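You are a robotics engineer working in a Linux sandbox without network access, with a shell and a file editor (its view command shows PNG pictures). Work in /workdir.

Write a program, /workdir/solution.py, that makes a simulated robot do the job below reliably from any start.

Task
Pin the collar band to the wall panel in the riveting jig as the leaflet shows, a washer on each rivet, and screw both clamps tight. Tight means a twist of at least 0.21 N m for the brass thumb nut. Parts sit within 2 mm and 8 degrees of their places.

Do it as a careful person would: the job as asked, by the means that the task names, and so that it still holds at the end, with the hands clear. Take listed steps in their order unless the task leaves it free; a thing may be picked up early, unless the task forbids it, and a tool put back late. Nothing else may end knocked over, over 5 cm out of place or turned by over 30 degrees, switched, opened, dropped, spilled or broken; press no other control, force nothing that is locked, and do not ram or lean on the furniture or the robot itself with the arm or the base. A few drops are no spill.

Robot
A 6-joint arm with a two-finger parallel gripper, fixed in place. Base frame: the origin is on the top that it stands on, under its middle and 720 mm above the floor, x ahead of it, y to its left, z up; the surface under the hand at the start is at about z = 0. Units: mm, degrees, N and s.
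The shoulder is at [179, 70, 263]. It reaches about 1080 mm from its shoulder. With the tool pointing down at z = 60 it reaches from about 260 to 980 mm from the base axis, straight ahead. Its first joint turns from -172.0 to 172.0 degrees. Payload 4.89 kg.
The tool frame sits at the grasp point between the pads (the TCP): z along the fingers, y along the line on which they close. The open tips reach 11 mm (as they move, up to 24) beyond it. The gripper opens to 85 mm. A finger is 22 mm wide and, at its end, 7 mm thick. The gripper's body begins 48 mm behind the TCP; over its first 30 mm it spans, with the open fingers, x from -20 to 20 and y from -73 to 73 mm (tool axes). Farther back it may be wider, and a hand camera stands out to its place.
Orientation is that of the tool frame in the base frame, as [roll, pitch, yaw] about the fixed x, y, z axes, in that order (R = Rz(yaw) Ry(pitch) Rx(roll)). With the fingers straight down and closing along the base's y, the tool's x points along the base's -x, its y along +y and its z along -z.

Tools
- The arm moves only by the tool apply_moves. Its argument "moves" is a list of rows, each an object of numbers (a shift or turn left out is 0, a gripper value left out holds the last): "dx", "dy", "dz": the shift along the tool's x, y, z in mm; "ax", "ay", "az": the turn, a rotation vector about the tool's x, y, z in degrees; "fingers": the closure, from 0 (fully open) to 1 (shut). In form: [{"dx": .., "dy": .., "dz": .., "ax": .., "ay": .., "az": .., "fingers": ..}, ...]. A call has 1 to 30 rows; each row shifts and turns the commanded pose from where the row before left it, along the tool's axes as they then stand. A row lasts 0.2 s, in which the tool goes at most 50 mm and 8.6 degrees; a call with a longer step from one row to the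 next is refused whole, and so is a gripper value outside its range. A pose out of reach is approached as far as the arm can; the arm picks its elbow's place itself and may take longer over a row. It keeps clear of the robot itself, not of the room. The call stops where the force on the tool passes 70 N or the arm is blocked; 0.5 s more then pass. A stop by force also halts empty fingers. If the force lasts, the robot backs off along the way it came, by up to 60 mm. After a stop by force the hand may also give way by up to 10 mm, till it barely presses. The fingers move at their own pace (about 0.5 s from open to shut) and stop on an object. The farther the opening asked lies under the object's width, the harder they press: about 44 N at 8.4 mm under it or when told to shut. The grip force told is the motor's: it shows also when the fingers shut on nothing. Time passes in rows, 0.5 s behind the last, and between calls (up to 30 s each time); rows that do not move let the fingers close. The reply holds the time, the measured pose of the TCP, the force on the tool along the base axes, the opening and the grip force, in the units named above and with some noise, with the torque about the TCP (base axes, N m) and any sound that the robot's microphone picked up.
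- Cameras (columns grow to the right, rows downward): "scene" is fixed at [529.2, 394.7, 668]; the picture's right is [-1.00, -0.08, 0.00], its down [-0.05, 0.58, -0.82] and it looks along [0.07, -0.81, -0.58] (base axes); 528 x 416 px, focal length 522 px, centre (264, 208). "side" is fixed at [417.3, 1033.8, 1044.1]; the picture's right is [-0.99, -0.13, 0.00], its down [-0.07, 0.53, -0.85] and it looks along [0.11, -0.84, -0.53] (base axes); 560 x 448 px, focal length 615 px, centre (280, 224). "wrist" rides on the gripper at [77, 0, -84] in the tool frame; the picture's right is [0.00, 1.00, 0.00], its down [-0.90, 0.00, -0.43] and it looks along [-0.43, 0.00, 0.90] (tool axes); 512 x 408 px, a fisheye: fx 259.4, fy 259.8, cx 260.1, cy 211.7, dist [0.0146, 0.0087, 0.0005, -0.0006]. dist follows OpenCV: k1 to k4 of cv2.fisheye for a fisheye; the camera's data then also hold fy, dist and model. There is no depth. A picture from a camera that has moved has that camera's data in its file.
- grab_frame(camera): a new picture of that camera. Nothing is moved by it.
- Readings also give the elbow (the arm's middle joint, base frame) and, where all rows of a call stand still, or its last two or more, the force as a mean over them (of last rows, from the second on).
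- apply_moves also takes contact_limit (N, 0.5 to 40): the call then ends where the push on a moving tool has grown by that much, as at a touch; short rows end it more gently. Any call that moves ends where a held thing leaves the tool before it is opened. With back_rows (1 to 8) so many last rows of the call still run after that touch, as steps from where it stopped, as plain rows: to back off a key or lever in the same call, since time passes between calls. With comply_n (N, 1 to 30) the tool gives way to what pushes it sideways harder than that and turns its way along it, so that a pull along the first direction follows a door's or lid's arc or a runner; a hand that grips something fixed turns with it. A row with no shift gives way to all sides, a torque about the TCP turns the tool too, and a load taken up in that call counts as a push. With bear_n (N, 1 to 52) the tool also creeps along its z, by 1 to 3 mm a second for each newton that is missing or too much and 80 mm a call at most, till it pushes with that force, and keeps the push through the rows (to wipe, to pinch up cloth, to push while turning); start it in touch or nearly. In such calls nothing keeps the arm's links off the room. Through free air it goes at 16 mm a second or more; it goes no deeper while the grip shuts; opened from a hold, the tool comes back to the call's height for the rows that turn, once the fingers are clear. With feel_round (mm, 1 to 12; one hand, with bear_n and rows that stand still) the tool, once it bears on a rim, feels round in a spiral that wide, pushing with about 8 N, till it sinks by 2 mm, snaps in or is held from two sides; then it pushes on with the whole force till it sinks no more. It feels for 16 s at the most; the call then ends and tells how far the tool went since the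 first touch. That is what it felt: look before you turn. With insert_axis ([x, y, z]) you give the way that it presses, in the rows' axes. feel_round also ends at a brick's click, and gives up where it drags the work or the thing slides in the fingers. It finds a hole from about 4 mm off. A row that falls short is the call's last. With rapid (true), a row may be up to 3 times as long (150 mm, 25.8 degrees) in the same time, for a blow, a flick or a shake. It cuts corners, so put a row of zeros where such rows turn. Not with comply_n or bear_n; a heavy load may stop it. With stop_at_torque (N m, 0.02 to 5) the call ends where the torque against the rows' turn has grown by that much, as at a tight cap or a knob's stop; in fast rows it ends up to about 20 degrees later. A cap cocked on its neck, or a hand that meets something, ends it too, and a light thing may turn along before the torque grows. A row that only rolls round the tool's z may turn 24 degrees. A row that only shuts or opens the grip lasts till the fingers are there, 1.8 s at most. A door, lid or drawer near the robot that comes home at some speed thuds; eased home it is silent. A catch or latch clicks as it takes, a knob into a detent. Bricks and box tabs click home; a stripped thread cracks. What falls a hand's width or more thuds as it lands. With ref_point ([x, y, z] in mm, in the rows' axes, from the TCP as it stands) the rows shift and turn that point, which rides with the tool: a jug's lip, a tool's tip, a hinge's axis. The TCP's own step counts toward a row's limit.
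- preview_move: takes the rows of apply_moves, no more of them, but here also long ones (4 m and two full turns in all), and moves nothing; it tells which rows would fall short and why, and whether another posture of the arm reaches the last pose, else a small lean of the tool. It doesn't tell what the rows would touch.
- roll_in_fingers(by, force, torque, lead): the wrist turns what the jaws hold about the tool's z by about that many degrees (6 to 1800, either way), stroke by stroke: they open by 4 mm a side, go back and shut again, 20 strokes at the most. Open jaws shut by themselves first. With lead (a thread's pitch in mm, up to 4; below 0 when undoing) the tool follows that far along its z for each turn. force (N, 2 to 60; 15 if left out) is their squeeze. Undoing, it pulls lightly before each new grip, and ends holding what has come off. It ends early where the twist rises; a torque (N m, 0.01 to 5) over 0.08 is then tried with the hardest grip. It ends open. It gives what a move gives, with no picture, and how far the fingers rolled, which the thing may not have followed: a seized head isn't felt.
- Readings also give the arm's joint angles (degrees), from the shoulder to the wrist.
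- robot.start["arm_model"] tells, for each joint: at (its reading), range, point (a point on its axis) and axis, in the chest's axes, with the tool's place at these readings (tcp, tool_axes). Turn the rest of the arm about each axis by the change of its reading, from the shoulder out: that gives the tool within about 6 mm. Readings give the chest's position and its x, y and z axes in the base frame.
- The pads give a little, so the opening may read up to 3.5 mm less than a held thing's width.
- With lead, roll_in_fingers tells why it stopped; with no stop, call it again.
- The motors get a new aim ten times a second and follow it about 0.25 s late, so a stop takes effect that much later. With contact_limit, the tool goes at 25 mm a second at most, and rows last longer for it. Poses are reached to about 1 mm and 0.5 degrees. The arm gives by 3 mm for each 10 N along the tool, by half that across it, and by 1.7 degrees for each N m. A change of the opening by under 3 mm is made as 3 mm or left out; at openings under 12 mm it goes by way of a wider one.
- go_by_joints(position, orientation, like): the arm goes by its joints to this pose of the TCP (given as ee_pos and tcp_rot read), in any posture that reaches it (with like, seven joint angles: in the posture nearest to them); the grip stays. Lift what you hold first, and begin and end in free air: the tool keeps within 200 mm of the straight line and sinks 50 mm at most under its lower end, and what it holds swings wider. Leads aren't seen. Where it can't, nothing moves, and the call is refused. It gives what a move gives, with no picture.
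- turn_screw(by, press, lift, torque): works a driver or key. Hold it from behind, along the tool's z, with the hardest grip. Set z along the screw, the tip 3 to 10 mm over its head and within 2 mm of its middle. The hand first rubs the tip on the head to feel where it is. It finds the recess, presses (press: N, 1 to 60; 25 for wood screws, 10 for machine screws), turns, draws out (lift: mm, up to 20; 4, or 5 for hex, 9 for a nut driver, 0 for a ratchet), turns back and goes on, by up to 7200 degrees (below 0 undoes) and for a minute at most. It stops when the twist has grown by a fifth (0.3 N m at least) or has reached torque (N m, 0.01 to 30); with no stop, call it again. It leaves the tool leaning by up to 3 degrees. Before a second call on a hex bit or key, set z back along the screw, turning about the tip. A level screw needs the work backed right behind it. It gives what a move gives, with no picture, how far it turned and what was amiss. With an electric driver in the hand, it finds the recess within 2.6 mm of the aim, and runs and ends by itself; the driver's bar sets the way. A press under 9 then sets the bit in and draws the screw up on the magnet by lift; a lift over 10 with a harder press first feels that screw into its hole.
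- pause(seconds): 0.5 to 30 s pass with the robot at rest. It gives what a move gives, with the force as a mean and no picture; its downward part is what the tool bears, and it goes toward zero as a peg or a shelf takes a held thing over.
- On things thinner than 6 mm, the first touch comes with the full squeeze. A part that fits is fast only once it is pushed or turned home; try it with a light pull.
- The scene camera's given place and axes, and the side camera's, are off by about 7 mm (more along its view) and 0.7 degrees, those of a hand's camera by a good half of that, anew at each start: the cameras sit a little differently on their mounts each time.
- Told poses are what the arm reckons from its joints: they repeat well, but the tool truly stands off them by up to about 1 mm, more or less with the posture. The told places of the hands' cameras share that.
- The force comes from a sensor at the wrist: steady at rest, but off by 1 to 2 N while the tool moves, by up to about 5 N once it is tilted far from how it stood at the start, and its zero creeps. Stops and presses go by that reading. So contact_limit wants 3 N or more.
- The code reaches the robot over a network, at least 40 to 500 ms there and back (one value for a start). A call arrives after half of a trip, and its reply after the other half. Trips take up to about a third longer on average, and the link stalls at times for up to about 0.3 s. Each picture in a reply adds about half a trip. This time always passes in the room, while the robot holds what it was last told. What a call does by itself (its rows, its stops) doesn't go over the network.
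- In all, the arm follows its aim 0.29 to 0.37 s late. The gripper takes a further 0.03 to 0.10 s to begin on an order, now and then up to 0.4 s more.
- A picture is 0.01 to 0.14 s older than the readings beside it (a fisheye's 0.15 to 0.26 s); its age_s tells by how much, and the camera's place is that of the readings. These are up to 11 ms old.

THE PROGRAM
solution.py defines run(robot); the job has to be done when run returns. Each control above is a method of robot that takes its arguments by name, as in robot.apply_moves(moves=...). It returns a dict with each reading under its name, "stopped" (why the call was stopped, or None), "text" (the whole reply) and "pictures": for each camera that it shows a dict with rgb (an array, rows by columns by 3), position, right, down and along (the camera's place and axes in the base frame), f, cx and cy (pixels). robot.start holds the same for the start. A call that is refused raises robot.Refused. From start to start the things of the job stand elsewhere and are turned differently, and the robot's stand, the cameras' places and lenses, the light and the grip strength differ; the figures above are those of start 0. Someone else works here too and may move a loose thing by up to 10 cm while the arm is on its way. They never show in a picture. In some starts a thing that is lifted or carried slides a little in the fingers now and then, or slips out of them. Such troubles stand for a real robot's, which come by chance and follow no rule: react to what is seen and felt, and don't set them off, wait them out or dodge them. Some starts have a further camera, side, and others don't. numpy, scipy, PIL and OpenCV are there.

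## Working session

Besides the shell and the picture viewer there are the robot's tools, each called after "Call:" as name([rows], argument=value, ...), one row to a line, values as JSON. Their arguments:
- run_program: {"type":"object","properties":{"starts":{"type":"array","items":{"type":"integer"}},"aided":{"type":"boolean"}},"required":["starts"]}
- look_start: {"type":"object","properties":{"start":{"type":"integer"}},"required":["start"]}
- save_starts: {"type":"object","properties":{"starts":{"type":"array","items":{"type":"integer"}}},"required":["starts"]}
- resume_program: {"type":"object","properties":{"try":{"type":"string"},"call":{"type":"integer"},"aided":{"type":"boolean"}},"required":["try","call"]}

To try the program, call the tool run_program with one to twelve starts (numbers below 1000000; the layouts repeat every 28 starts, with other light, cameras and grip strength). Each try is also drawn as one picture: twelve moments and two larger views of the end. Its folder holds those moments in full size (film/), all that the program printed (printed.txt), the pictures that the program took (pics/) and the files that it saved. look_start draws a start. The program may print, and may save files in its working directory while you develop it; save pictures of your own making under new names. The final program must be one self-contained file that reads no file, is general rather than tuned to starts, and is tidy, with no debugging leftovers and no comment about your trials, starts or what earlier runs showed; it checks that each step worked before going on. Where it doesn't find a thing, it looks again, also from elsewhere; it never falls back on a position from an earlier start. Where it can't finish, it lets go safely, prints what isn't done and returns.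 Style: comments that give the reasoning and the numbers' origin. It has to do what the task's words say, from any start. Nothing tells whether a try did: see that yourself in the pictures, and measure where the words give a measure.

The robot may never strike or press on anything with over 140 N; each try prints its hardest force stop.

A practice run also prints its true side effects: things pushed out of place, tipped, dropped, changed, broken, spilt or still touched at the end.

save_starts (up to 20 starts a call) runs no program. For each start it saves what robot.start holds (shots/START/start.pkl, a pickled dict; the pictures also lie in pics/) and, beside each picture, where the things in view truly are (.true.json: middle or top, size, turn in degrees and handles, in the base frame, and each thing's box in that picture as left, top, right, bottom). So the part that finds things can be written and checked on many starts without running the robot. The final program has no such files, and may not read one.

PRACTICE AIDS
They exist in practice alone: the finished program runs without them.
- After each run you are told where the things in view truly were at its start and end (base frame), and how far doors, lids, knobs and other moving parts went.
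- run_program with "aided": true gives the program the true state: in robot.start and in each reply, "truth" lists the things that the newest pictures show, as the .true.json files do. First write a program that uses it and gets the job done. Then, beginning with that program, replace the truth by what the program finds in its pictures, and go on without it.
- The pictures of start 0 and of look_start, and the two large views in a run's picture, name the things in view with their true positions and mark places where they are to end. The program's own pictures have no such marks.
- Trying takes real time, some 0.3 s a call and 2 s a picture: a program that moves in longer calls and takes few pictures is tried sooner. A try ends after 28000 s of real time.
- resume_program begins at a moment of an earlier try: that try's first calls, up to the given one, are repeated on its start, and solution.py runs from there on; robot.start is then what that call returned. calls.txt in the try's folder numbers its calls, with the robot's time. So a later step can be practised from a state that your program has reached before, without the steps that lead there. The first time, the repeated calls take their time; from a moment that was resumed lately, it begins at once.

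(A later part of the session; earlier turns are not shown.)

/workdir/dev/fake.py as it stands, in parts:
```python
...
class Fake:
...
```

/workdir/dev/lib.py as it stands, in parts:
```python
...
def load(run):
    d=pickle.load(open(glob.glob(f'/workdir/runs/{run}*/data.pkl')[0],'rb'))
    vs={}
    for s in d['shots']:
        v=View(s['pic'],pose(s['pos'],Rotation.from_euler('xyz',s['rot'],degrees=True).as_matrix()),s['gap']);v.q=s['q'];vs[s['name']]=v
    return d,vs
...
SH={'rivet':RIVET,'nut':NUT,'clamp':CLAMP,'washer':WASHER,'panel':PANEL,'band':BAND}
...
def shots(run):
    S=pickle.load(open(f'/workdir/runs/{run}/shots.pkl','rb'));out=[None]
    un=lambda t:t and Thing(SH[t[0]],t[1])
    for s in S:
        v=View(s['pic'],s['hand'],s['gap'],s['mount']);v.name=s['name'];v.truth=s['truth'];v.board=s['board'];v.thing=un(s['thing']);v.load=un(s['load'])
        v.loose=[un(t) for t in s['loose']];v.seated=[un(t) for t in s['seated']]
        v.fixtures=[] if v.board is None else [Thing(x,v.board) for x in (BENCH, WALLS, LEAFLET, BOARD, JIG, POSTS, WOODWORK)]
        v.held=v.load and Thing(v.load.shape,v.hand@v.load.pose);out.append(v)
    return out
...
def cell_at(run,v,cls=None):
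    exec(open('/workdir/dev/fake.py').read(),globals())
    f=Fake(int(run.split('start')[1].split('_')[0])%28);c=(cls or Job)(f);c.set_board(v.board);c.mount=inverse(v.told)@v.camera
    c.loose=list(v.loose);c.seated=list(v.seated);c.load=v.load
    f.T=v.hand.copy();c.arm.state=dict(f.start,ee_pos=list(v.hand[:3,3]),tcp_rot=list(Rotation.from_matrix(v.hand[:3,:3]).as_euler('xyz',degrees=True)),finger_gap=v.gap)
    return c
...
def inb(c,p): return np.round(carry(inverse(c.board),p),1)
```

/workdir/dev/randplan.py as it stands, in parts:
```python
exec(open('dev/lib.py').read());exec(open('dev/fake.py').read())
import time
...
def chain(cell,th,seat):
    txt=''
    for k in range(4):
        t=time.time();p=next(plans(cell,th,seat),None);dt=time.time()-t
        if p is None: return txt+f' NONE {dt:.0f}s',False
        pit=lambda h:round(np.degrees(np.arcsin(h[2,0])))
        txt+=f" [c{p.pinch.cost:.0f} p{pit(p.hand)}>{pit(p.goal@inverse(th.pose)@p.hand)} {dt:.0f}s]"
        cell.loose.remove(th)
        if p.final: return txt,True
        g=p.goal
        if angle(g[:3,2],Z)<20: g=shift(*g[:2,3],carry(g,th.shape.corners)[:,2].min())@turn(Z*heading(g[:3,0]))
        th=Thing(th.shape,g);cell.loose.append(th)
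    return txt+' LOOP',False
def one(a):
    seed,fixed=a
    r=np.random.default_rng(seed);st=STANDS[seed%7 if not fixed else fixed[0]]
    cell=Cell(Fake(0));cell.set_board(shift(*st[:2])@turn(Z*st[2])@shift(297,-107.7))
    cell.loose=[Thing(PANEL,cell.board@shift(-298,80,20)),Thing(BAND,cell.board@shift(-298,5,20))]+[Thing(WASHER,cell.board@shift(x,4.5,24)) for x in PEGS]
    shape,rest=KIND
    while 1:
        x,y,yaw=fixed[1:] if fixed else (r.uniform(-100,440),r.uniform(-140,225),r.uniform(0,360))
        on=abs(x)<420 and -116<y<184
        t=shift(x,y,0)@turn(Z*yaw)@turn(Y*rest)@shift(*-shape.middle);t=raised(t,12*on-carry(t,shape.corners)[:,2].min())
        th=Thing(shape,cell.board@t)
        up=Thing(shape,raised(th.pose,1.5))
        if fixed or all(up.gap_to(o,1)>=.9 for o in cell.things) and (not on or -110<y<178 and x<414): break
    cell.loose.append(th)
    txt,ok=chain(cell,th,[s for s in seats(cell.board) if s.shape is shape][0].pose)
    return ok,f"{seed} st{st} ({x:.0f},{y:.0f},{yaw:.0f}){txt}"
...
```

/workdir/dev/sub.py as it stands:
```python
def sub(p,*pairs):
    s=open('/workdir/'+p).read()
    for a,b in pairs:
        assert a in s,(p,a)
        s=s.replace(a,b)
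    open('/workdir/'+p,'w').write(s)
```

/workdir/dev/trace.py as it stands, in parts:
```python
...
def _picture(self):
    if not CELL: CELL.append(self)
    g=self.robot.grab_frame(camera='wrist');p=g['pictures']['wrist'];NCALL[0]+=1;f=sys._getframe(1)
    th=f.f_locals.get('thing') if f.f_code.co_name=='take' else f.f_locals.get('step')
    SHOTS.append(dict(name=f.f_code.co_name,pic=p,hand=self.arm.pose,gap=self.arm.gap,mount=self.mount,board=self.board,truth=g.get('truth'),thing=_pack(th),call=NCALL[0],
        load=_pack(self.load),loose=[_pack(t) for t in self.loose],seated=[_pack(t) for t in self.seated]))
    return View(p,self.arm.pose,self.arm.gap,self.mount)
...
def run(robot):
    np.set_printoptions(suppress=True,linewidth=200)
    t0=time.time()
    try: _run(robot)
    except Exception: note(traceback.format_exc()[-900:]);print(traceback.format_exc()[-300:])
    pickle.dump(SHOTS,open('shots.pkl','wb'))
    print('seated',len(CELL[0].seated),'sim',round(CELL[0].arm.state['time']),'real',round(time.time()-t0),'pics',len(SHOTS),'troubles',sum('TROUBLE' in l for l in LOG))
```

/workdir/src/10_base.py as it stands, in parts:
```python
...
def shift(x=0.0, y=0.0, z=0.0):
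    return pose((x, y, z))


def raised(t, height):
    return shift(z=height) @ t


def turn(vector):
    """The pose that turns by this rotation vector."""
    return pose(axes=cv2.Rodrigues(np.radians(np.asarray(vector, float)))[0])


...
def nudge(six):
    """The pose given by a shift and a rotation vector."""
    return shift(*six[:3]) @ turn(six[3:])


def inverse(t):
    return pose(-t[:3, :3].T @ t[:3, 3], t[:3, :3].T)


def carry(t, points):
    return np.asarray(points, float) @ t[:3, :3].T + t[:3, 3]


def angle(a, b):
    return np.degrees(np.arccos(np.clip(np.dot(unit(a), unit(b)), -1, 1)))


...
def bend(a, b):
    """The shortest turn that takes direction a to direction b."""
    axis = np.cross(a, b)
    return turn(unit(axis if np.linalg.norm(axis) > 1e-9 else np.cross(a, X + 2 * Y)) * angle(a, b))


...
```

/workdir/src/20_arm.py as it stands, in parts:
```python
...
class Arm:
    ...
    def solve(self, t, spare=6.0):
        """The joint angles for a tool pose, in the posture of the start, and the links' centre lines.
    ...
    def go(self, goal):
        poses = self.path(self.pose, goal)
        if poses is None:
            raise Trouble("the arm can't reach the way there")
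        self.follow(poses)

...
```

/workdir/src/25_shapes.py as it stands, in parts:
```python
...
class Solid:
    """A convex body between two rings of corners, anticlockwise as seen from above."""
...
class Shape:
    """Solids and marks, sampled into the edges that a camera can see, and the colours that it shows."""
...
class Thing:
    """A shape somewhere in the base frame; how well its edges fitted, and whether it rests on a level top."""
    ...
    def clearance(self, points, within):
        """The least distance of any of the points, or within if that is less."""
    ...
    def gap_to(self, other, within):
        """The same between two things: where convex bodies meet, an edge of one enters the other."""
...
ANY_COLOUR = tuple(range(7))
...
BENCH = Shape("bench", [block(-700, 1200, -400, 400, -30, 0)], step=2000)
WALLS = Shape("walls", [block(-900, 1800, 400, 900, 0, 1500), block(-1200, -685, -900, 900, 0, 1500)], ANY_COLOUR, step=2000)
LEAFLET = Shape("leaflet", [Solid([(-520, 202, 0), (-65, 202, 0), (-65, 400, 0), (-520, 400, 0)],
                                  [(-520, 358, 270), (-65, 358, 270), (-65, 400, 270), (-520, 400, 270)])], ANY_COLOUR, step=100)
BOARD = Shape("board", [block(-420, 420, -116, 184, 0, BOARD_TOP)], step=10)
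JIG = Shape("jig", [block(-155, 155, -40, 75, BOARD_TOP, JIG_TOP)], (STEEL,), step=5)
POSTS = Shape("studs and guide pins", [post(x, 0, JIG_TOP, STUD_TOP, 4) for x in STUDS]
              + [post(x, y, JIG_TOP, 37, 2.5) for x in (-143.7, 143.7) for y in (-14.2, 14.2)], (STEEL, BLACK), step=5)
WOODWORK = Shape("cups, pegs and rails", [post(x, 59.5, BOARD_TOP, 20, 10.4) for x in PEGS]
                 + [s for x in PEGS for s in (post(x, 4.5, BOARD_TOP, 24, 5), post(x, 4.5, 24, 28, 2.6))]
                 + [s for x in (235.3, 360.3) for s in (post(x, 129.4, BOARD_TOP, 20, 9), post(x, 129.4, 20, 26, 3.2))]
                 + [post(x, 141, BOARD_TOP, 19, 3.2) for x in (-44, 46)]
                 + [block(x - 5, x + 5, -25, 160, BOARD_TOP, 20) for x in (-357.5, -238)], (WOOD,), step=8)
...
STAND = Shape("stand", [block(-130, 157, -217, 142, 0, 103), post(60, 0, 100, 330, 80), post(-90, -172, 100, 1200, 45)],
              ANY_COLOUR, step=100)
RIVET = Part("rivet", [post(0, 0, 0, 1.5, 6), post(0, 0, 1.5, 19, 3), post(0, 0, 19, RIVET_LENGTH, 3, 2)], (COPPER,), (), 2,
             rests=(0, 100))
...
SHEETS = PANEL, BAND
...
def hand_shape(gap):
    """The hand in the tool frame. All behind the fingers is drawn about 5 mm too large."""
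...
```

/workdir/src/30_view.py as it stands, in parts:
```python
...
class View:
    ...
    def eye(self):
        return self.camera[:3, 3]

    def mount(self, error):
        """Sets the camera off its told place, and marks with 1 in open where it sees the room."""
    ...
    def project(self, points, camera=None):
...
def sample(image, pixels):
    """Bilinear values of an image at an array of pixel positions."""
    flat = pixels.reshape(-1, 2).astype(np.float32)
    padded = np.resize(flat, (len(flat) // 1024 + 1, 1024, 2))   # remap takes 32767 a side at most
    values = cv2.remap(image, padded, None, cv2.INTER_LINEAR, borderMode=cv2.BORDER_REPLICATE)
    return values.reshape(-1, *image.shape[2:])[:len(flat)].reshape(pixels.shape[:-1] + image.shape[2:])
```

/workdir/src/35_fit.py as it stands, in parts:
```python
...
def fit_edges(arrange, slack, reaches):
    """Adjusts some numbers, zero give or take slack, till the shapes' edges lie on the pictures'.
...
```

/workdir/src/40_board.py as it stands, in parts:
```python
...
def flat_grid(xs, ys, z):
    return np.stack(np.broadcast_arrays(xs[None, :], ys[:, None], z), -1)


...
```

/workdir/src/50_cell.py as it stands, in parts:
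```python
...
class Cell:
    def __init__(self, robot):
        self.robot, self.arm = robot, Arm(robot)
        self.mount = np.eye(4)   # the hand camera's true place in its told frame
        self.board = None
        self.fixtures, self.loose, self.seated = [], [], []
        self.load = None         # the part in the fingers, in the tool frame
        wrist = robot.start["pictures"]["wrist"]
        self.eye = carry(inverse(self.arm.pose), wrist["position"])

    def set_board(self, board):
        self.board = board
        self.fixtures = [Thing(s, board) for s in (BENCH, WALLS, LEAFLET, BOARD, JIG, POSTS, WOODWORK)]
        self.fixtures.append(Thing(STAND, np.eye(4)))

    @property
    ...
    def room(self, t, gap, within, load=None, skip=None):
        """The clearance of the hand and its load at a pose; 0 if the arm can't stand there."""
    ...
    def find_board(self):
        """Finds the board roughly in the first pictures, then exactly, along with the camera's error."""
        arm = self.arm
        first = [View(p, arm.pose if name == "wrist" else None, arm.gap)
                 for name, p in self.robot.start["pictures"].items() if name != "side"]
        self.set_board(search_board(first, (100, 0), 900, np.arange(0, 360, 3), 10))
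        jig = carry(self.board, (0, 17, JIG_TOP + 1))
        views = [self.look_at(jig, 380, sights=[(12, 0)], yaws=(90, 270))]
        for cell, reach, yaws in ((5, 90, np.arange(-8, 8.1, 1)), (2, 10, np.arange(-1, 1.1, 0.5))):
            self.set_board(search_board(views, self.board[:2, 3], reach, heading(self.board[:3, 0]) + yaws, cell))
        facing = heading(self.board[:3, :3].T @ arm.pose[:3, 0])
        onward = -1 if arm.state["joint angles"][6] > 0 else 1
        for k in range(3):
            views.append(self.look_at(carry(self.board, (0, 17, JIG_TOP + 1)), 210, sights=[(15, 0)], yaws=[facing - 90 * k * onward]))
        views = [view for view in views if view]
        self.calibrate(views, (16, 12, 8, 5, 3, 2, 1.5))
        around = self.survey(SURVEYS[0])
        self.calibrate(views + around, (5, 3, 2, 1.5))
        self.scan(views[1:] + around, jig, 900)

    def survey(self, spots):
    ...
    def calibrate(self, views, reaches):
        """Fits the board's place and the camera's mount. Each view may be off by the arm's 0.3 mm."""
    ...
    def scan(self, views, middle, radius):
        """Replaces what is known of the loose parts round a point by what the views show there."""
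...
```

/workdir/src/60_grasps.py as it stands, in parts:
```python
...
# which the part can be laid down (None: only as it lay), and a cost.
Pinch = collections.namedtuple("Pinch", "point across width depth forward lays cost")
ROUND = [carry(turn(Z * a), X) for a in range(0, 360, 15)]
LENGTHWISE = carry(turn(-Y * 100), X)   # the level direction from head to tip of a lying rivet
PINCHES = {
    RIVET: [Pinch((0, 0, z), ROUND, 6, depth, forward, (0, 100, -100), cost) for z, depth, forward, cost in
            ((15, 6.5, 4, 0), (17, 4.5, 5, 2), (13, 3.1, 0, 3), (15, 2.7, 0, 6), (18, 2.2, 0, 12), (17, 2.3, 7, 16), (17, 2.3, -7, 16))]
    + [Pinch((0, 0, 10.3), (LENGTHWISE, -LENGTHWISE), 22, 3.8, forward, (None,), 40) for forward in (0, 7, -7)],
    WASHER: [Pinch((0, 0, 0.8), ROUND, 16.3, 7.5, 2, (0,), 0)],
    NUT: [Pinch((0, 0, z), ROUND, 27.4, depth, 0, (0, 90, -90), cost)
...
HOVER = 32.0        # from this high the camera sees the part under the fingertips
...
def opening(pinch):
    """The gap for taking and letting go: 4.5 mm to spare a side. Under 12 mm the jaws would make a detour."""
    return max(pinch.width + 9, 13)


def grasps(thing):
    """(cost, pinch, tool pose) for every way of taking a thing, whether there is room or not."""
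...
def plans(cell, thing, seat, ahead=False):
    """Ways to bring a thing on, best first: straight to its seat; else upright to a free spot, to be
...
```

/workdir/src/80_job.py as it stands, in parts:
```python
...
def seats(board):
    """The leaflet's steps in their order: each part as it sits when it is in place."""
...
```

View /workdir/v/a.png

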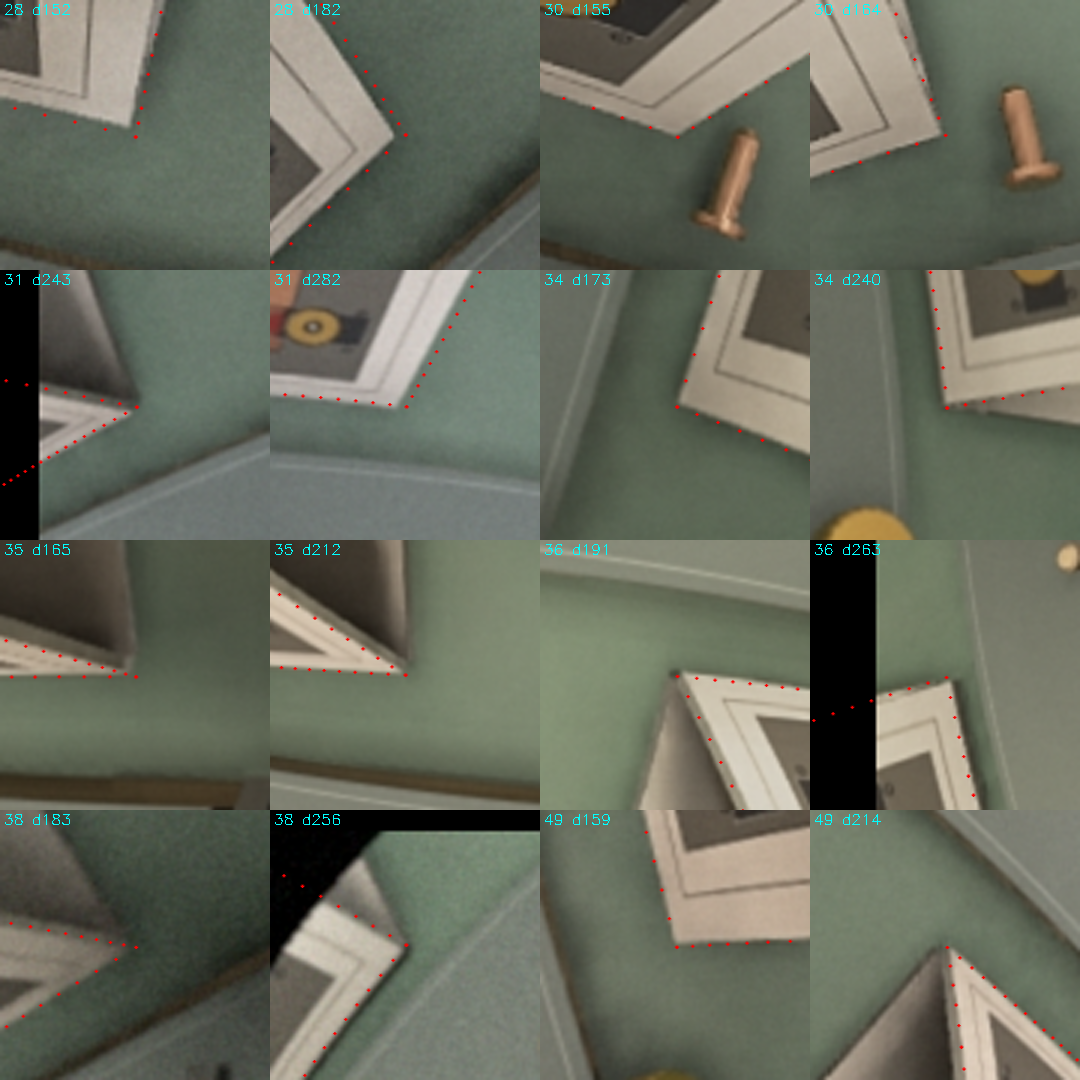

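```bash
cd /workdir && cat dev/sub.py && cat > tmp.py <<'E'
exec(open('dev/sub.py').read())
sub('src/25_shapes.py',
('''LEAFLET = Shape("leaflet", [Solid([(-520, 202, 0), (-65, 202, 0), (-65, 400, 0), (-520, 400, 0)],
                                  [(-520, 358, 270), (-65, 358, 270), (-65, 400, 270), (-520, 400, 270)])], ANY_COLOUR, step=100)
''','''# The leaflet leans back by 30 degrees. Its frame lies under its sheet's lower right corner, which is 6 mm high.
LEAFLET = Shape("leaflet", [Solid([(-460, -4, 0), (0.5, -4, 0), (0.5, 200, 0), (-460, 200, 0)],
                                  [(-460, 152, 270), (0.5, 152, 270), (0.5, 200, 270), (-460, 200, 270)])], ANY_COLOUR, step=20)
'''))
open('src/40_board.py','a').write('''

def search_leaflet(views, board):
    """The leaflet's place on the board's frame: where its lower and right edges are brighter inside than outside."""
    along, up = np.arange(6, 120, 6.0)[:, None], carry(turn(-X * 30), Z)
    rim, inward = np.vstack([-along * X, along * up]) + 6 * Z, np.vstack([0 * along + up, 0 * along - X])
    corners = flat_grid(np.arange(-100, -35, 1.0), np.arange(185, 240, 1.0), 0.0).reshape(-1, 1, 3)
    score = np.zeros(len(corners))
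    for view in views:
        inner, outer = (view.project(carry(board, corners + rim + side * inward)) for side in (2, -2))
        step = np.log(sample(view.light[..., 0], inner) / sample(view.light[..., 0], outer))
        score += np.sum(np.clip(step, -0.5, 0.5) * sample(view.open, inner) * sample(view.open, outer), 1)
    return shift(*corners[score.argmax(), 0])
''')
sub('src/50_cell.py',
('''        self.board = None
''','''        self.board = None
        self.leaflet = shift(-45, 190)   # on the board's frame; till it is found, as far out as it could stand
'''),
('''        self.fixtures = [Thing(s, board) for s in (BENCH, WALLS, LEAFLET, BOARD, JIG, POSTS, WOODWORK)]
        self.fixtures.append(Thing(STAND, np.eye(4)))
''','''        self.fixtures = ([Thing(BENCH, board), Thing(WALLS, board), Thing(LEAFLET, board @ self.leaflet)]
                         + [Thing(shape, board) for shape in (BOARD, JIG, POSTS, WOODWORK)] + [Thing(STAND, np.eye(4))])
'''),
('''        self.scan(views[1:] + around, jig, 900)
''','''        self.leaflet = search_leaflet(views + around, self.board)
        self.set_board(self.board)
        self.scan(views[1:] + around, jig, 900)
'''))
sub('src/60_grasps.py',
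('''Pinch = collections.namedtuple("Pinch", "point across width depth forward lays cost")''',
 '''Pinch = collections.namedtuple("Pinch", "point across width depth forward lays cost spare", defaults=(4.5,))'''),
('''    + [Pinch((0, 0, 10.3), (LENGTHWISE, -LENGTHWISE), 22, 3.8, forward, (None,), 40) for forward in (0, 7, -7)],''',
'''    + [Pinch((0, 0, z), ROUND, 6, depth, forward, (0, 100, -100), 30, 2.6) for z, depth, forward in ((17, 2.3, 0), (10, 3.6, 0))]
    + [Pinch((0, 0, 10.3), (LENGTHWISE, -LENGTHWISE), 22, 3.8, forward, (None,), 50) for forward in (0, 7, -7)],'''),
('''    """The gap for taking and letting go: 4.5 mm to spare a side. Under 12 mm the jaws would make a detour."""
    return max(pinch.width + 9, 13)''','''    """The gap for taking and letting go."""
    return max(pinch.width + 2 * pinch.spare, 11)'''))
sub('dev/lib.py',
("[Thing(x,v.board) for x in (BENCH, WALLS, LEAFLET, BOARD, JIG, POSTS, WOODWORK)]","[Thing(x,v.board@(s.get('leaflet',shift(-68,208)) if x is LEAFLET else np.eye(4))) for x in (BENCH, WALLS, LEAFLET, BOARD, JIG, POSTS, WOODWORK)];v.leaflet=s.get('leaflet',shift(-68,208))"),
("c=(cls or Job)(f);c.set_board","c=(cls or Job)(f);c.leaflet=v.leaflet;c.set_board"))
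sub('dev/trace.py',("board=self.board,","board=self.board,leaflet=self.leaflet,"))
sub('dev/randplan.py',("cell=Cell(Fake(0));","cell=Cell(Fake(0));cell.leaflet=shift(-69,213);"))
E
python3 tmp.py; cat > tmp.py <<'E'
exec(open('dev/lib.py').read())
import time
V=shots('015_start30');v=V[47];v.leaflet=shift(-69,213)
c=cell_at('015_start30',v)
th=[t for t in c.loose if t.shape is RIVET][0]
seat=seats(c.board)[4].pose
t=time.time()
for p in itertools.islice(plans(c,th,seat),4):
    print(p.final,p.pinch.point,p.pinch.width,p.pinch.spare,'pitch',round(np.degrees(np.arcsin(p.hand[2,0]))),np.round(c.board[:3,:3].T@p.hand[:3,2],2),inb(c,p.goal[:3,3]),round(angle(p.goal[:3,2],Z)),round(time.time()-t,1),c.room(raised(p.hand,2),opening(p.pinch),5))
E
python3 tmp.py
```

```text
def sub(p,*pairs):
    s=open('/workdir/'+p).read()
    for a,b in pairs:
        assert a in s,(p,a)
        s=s.replace(a,b)
    open('/workdir/'+p,'w').write(s)
```

```bash
cd /workdir && cat > tmp.py <<'E'
exec(open('dev/lib.py').read())
import time
V=shots('015_start30');v=V[47];v.leaflet=shift(-69,213)
c=cell_at('015_start30',v)
th=[t for t in c.loose if t.shape is RIVET][0]
R=[]
for cost,pinch,hand in grasps(th):
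    if c.arm.solve(hand,12) is None: continue
    g={}
    for o in c.things:
        g[o.shape.name[:5]+('*' if o is th else '')]=min(Thing(hand_shape(round(opening(pinch))),raised(hand,h)).gap_to(o,4) for h in (2,12,HOVER))
    shut=Thing(hand_shape(round(pinch.width+1.6)),hand).clearance(carry(th.pose,th.shape.edge),1)
    R.append((min(g.values())-(shut==0),pinch.point[2],pinch.width,pinch.spare,pinch.forward,round(np.degrees(np.arcsin(hand[2,0]))),np.round(c.board[:3,:3].T@hand[:3,2],2),round(shut,1),{k:round(float(x),1) for k,x in g.items() if x<4},c.room(raised(hand,2),opening(pinch),4)))
for r in sorted(R,key=lambda r:-r[0])[:14]: print(*r[1:])
E
python3 tmp.py
```

```text
17 6 2.6 0 48 [ 0.02  0.74 -0.67] 1.0 {'bench': 3.0, 'leafl': 1.0, 'rivet*': 2.5} 1.0331119164716256
10 6 2.6 0 -30 [ 0.01  0.5  -0.87] 0.2 {'bench': 2.9, 'leafl': 1.0, 'rivet*': 1.3} 1.0313728922537848
10 6 2.6 0 25 [ 0.01  0.42 -0.91] 0.3 {'bench': 2.9, 'leafl': 1.0, 'rivet*': 1.3} 1.0178889350615918
10.3 22 4.5 7 0 [ 0.  0. -1.] 0.8 {'bench': 3.3, 'leafl': 2.0, 'board': 0.8} 0.7980424799833088
10.3 22 4.5 -7 0 [ 0.  0. -1.] 0.8 {'bench': 3.3, 'leafl': 2.0, 'board': 0.8} 0.7980424799833088
10.3 22 4.5 0 15 [-0.26  0.01 -0.97] 0.9 {'bench': 3.3, 'leafl': 0.3, 'board': 1.0} 0.29589408330525657
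10.3 22 4.5 0 -15 [-0.26  0.01 -0.97] 0.9 {'bench': 3.3, 'leafl': 0.3, 'board': 1.0} 0.29589408330525657
10.3 22 4.5 7 15 [-0.26  0.01 -0.97] 0.9 {'bench': 3.3, 'leafl': 0.3, 'board': 1.0} 0.29589408330525657
10.3 22 4.5 7 -15 [-0.26  0.01 -0.97] 0.9 {'bench': 3.3, 'leafl': 0.3, 'board': 1.0} 0.29589408330525657
10.3 22 4.5 -7 15 [-0.26  0.01 -0.97] 0.9 {'bench': 3.3, 'leafl': 0.3, 'board': 1.0} 0.29589408330525657
10.3 22 4.5 -7 -15 [-0.26  0.01 -0.97] 0.9 {'bench': 3.3, 'leafl': 0.3, 'board': 1.0} 0.29589408330525657
17 6 2.6 0 46 [-0.12  0.75 -0.65] 1.0 {'bench': 0.1, 'leafl': 1.3, 'board': 3.9, 'rivet*': 2.0} 0.0
17 6 2.6 0 40 [-0.14  0.68 -0.72] 1.0 {'bench': 0.1, 'leafl': 1.3, 'rivet*': 2.0} 0.0
17 6 2.6 0 34 [-0.17  0.59 -0.79] 1.0 {'bench': 0.1, 'leafl': 0.6, 'rivet*': 2.0} 0.13334919730533554
```

```bash
cd /workdir && cat > tmp.py <<'E'
exec(open('dev/sub.py').read())
sub('src/60_grasps.py',
('''    + [Pinch((0, 0, z), ROUND, 6, depth, forward, (0, 100, -100), 30, 2.6) for z, depth, forward in ((17, 2.3, 0), (10, 3.6, 0))]
''','''    + [Pinch((0, 0, 17), ROUND, 6, 2.3, 0, (0, 100, -100), 30, 2.6)]
    + [Pinch((0, 0, 0.75), ROUND, 12, 4, forward, (None,), 40, spare) for forward in (0, 7, -7) for spare in (4.5, 2.6)]
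'''))
E
python3 tmp.py; cat > tmp.py <<'E'
exec(open('dev/lib.py').read())
import time
V=shots('015_start30');v=V[47]
for lf in ((-69,213),(-67,211)):
  v.leaflet=shift(*lf)
  c=cell_at('015_start30',v)
  th=[t for t in c.loose if t.shape is RIVET][0]
  seat=seats(c.board)[4].pose
  t=time.time()
  for p in itertools.islice(plans(c,th,seat),4):
    print(lf,p.final,p.pinch.point,p.pinch.width,p.pinch.spare,'pitch',round(np.degrees(np.arcsin(p.hand[2,0]))),np.round(c.board[:3,:3].T@p.hand[:3,2],2),inb(c,p.goal[:3,3]),round(angle(p.goal[:3,2],Z)),round(time.time()-t,1),c.room(raised(p.hand,2),opening(p.pinch),5))
E
python3 tmp.py; sed -i 's/if angle(g\[:3,2\],Z)<20:/if angle(g[:3,2],Z)<30:/' dev/randplan.py; time python3 dev/randplan.py rivet 100 60
```

```text
(-69, 213) False (0, 0, 0.75) 12 4.5 pitch 42 [ 0.01  0.67 -0.74] [ 91.  244.8   6.3] 100 3.6 3.946124351736934
(-69, 213) False (0, 0, 0.75) 12 4.5 pitch 35 [ 0.01  0.57 -0.82] [ 91.  244.8   6.3] 100 5.9 2.334350994711947
(-69, 213) False (0, 0, 0.75) 12 4.5 pitch 48 [ 0.02  0.74 -0.67] [ 91.  244.8   6.3] 100 7.0 3.418395649731883
(-67, 211) False (0, 0, 0.75) 12 4.5 pitch 48 [ 0.02  0.74 -0.67] [ 91.  244.8   6.3] 100 2.2 3.418395649731883
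(-67, 211) False (0, 0, 0.75) 12 4.5 pitch 42 [ 0.01  0.67 -0.74] [ 91.  244.8   6.3] 100 4.1 2.2143942052477836
62 of 63
43 st(683, -813, 135) (252,-124,7) NONE 1s
..
57 st(683, -813, 135) (269,31,303) [c30 p42>-34 2s] [c0 p0>0 0s]
58 st(1058, -293, 180) (13,169,51) [c12 p-30>50 2s] [c0 p0>0 0s]
59 st(1058, -193, 180) (217,162,42) [c3 p55>-34 2s] [c0 p0>0 0s]
0 st(1058, -293, 180) (-54,209,89) [c40 p42>42 4s] [c12 p-30>50 1s] [c0 p0>0 0s]
0 st(754, -743, 135) (19,212,87) [c3 p15>15 5s] [c3 p42>-34 2s] [c0 p0>0 0s]
0 st(393, -142, -90) (287,203,30) [c16 p0>0 1s] [c12 p-30>50 1s] [c0 p0>0 0s]
real	1m37.372s
user	3m10.846s
sys	0m0.170s
```

```bash
cd /workdir && cat > tmp.py <<'E'
exec(open('dev/lib.py').read())
from multiprocessing import Pool
def one(run):
  out=[]
  V=shots(run);prev=None
  for i,v in enumerate(V):
    if v is None: continue
    if v.name=='insert' and prev!='insert':
        c=cell_at(run,v);shape=c.load.shape
        pt=min(PINCHES[shape],key=lambda p:np.linalg.norm(carry(c.load.pose,p.point)[:2])+0.01*p.cost).point
        centre=shift(*carry(c.load.pose,pt));centre[:3,:3]=bend(Z,v.hand[:3,:3].T@-Z)[:3,:3]
        def held(n): return Thing(shape,centre@nudge(n)@inverse(centre)@c.load.pose)
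        tr=[x for x in v.truth if x['name'].endswith(shape.name)]
        t=Thing(shape,v.hand@c.load.pose)
        e=v.hand[:3,:3].T@(min(tr,key=lambda x:np.linalg.norm(x['centre']-t.middle))['centre']-t.middle) if tr else None
        R=[]
        for s in (0,1.7,3.4,5.1):
            s0=np.array([0,0,s,0,0,0])
            slack=((1.5,0.5,1,1.5,1.5+2*(s>0),1) if shape in SHEETS else (0.5,0.2,0.2,0.3,0.5,0.3) if s==0 else (0.3,0.2,0.8,0.3,0.5,0.3))
            n,(sh,)=fit_edges(lambda n:[(Thing(shape,v.hand@held(n+s0).pose),v,v.camera,c.things)],slack,(3,2,1.5))
            R.append((n+s0,sh))
        out.append((shape.name,run[-2:],i,e,R,round(angle(v.hand[:3,2],-Z))))
    prev=v.name
  return out
with Pool(2) as p: O=sum(p.map(one,['015_start'+s for s in '28 30 31 34 35 36 38 49'.split()]),[])
pickle.dump(O,open('v/loads.pkl','wb'))
for k in SH:
    o=[x for x in O if x[0]==k]
    print(k,len(o),'x',np.round(np.percentile([x[4][0][0][0] for x in o],(0,10,50,90,100)),1),'share',np.round(np.percentile([x[4][0][1] for x in o],(0,10,50,90,100)),2),'true z',np.round(np.percentile([x[3][2] for x in o if x[3] is not None],(0,10,50,90,100)),1),
      'gain',np.round(np.percentile([max(r[1] for r in x[4][1:] if r[0][2]>1 or 1)-x[4][0][1] for x in o],(0,10,50,90,100)),2))
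    med=np.median([x[3][2] for x in o if x[3] is not None])
    for x in o:
        if x[3] is not None and x[3][2]>med+1.3 or x[4][0][1]<0.45 or abs(x[4][0][0][0])>1:
            print('   ',x[1],x[2],'p',x[5],'true',np.round(x[3],1),*[f"| x{r[0][0]:.1f} z{r[0][2]:.1f} r{r[0][4]:.1f} {r[1]:.2f}" for r in x[4]])
E
python3 tmp.py
```

```text
rivet 44 x [-0.7 -0.4 -0.1  0.3  0.6] share [0.23 0.56 0.73 0.85 1.  ] true z [-1.  -0.5 -0.2  0.4  3.4] gain [-0.65 -0.14 -0.03  0.01  0.54]
    30 16 p 0 true [0.6 0.5 3.4] | x0.2 z0.0 r0.0 0.23 | x0.3 z3.1 r0.0 0.77 | x0.1 z3.6 r0.1 0.72 | x-0.2 z4.0 r0.2 0.72
nut 12 x [-0.7 -0.7 -0.   0.1  0.5] share [0.39 0.66 0.8  0.87 0.9 ] true z [-0.5 -0.4 -0.1  0.2  2. ] gain [-0.05 -0.04  0.    0.04  0.09]
    35 122 p 0 true [0.6 0.6 2. ] | x0.5 z0.1 r-0.1 0.39 | x-0.1 z1.6 r0.1 0.43 | x-0.3 z2.3 r0.1 0.48 | x-0.2 z4.1 r0.1 0.28
clamp 12 x [-0.5 -0.4  0.1  0.6  1. ] share [0.6  0.63 0.68 0.8  0.8 ] true z [-0.4 -0.2  0.2  0.5  0.9] gain [-0.09 -0.07  0.    0.04  0.06]
    38 100 p 0 true [ 1.1 -0.2  0.5] | x1.0 z0.1 r-0.0 0.69 | x0.2 z1.8 r-0.1 0.65 | x-0.1 z2.3 r-0.0 0.65 | x-0.3 z3.0 r0.2 0.66
washer 30 x [-1.2 -0.6 -0.1  0.4  0.8] share [0.38 0.53 0.69 0.78 0.8 ] true z [-1.6 -0.7 -0.2  0.3  0.9] gain [-0.36 -0.14  0.    0.04  0.11]
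    36 79 p 0 true [-0.4 -0.3 -1.6] | x-1.2 z-0.1 r0.0 0.70 | x-0.2 z0.7 r0.1 0.48 | x0.2 z4.6 r0.0 0.27 | x0.0 z5.2 r-0.0 0.33
    38 90 p 0 true [-0.3 -0.  -0. ] | x-0.8 z-0.1 r-0.0 0.38 | x-0.1 z1.4 r-0.0 0.41 | x-0.1 z2.9 r0.0 0.41 | x0.1 z5.5 r0.0 0.40
panel 6 x [-0.2 -0.2 -0.   0.2  0.2] share [0.53 0.65 0.86 0.89 0.9 ] true z [-0.2 -0.   0.9  3.2  5.5] gain [-0.02 -0.01  0.02  0.13  0.23]
    36 54 p 16 true [-1.6 -0.2  5.5] | x-0.1 z-0.7 r-2.6 0.53 | x-0.3 z0.9 r-3.3 0.56 | x-0.3 z0.9 r-3.3 0.59 | x-0.2 z2.9 r-4.7 0.76
band 6 x [-0.1 -0.   0.2  0.3  0.4] share [0.71 0.71 0.76 0.78 0.79] true z [-0.8 -0.7  0.1  0.7  0.9] gain [-0.11 -0.11 -0.07 -0.01  0.01]
```

```bash
cd /workdir && grep -h "felt\|again\|roll" runs/015_start35/log.txt | cut -c1-330 | head -12; grep -h "STOP" runs/015_*/log.txt | cut -d' ' -f5- | sed 's/[0-9.]\+/N/g' | cut -c1-170 | sort | uniq -c | sort -rn | head; grep -h "TROUBLE" runs/015_*/log.txt | sed 's/.*TROUBLE//' | sort | uniq -c; grep -h "felt" runs/015_*/log.txt | cut -c1-400; grep -h confirm runs/015_*/log.txt | awk '{print $(NF-1)/$NF}' | sort -n | head -5 | tr '\n' ' '
```

```text
 1100 c732 p117 roll 2.0 5.2 None [179.7  -3.6  59.5]
 1150 c734 p117 roll 4.0 3.6 None [179.4  -0.3  60. ]
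 1201 c736 p117 roll 6.0 1.4 None [179.4  -0.8  60.4]
 1222 c738 p117 roll 6.05 0.1 the twist at the wrist rose to the torque asked for [ 179.9   -0.4 -147.7]
 1235 c740 p117 again the twist at the wrist rose to the torque asked for 0.0  | fingers rolled: 0.0 | strokes: 2 | stopped: the twist at the wrist rose to the torque asked for
 1276 c769 p122 STOP stopped in row 2: it sank and bears again, or is held from two sides; the commanded pose is now the measured one 26.7 
 1276 c769 p122 felt 6.9 [0.3 1. ]  | stopped in row 2: it sank and bears again, or is held from two sides; the commanded pose is now the measured one
 1327 c770 p122 roll 2.0 3.1 None [179.2   2.8 179.9]
 1380 c772 p122 roll 4.0 3.6 None [ 179.3   -0.6 -179.6]
 1432 c774 p122 roll 6.0 -0.8 None [ 179.4   -1.  -179.5]
 1446 c776 p122 roll 6.04 0.3 the twist at the wrist rose to the torque asked for [179.9   0.  153. ]
 1459 c778 p122 again the twist at the wrist rose to the torque asked for 0.0  | fingers rolled: 0.0 | strokes: 2 | stopped: the twist at the wrist rose to the torque asked for
     24 pN STOP stopped in row N: the arm was blocked (forearm on something outside); the commanded pose is now the measured one N 
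     22 STOP the twist at the wrist rose to the torque asked for N 
      4 pN STOP the twist at the wrist rose to the torque asked for N 
      1 STOP stopped in row N: it sank and bears again, or is held from two sides; the commanded pose is now the measured one N 
      4  the fingers have no room at the rivet
      3  the fingers met something beside the rivet
      1  the nut is not where it was seen
      6  the rivet did not go on
      4  the rivet is not where it was seen
      1  the washer is not where it was seen
 1276 c769 p122 felt 6.9 [0.3 1. ]  | stopped in row 2: it sank and bears again, or is held from two sides; the commanded pose is now the measured one
0.662651 0.73494 0.8 0.813953 0.833333 
```

```bash
cd /workdir && cat > tmp.py <<'E'
exec(open('dev/lib.py').read())
for s in '28 30 31 34 35 36 38 49'.split():
    run='015_start'+s;V=shots(run);c=cell_at(run,V[14])
    for v in V[1:13]: v.mount(c.mount)
    a=c.calibrate(V[1:5],(3,2,1.5))
    c.set_board(c.board@shift(40,25));b=c.calibrate(V[1:5],(3,2,1.5))
    print(s,np.round(a,2),np.round(b,2))
E
python3 tmp.py; grep -h " in \[*-*[0-9.]* of " runs/015_*/log.txt | awk '{k=int($7+0.5); n[k]++; if(!(k in lo)||$5<lo[k])lo[k]=$5; if(!(k in hi)||$5>hi[k])hi[k]=$5} END{for(k in n)print "entry",k,"n",n[k],lo[k],hi[k]}'
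```

```text
28 [1.   0.99 1.   1.  ] [0.08 0.05 0.04 0.05]
30 [0.74 0.98 0.86 0.96] [0.04 0.04 0.02 0.05]
31 [0.72 0.96 0.99 1.  ] [0.02 0.04 0.01 0.05]
34 [1.   0.99 0.94 1.  ] [0.03 0.04 0.   0.05]
35 [0.92 0.99 0.86 0.95] [0.03 0.03 0.   0.04]
36 [1.   0.95 0.93 0.98] [0.02 0.06 0.02 0.04]
38 [1.   0.96 0.98 0.98] [0.09 0.12 0.06 0.08]
49 [0.73 0.99 0.94 0.99] [0.07 0.06 0.02 0.03]
entry 2 n 74 -1.5 4.6
entry 11 n 42 -1.1 10.0
entry 18 n 6 -0.7 0.4
entry 20 n 6 -0.5 0.9
entry 22 n 12 -0.5 0.2
```

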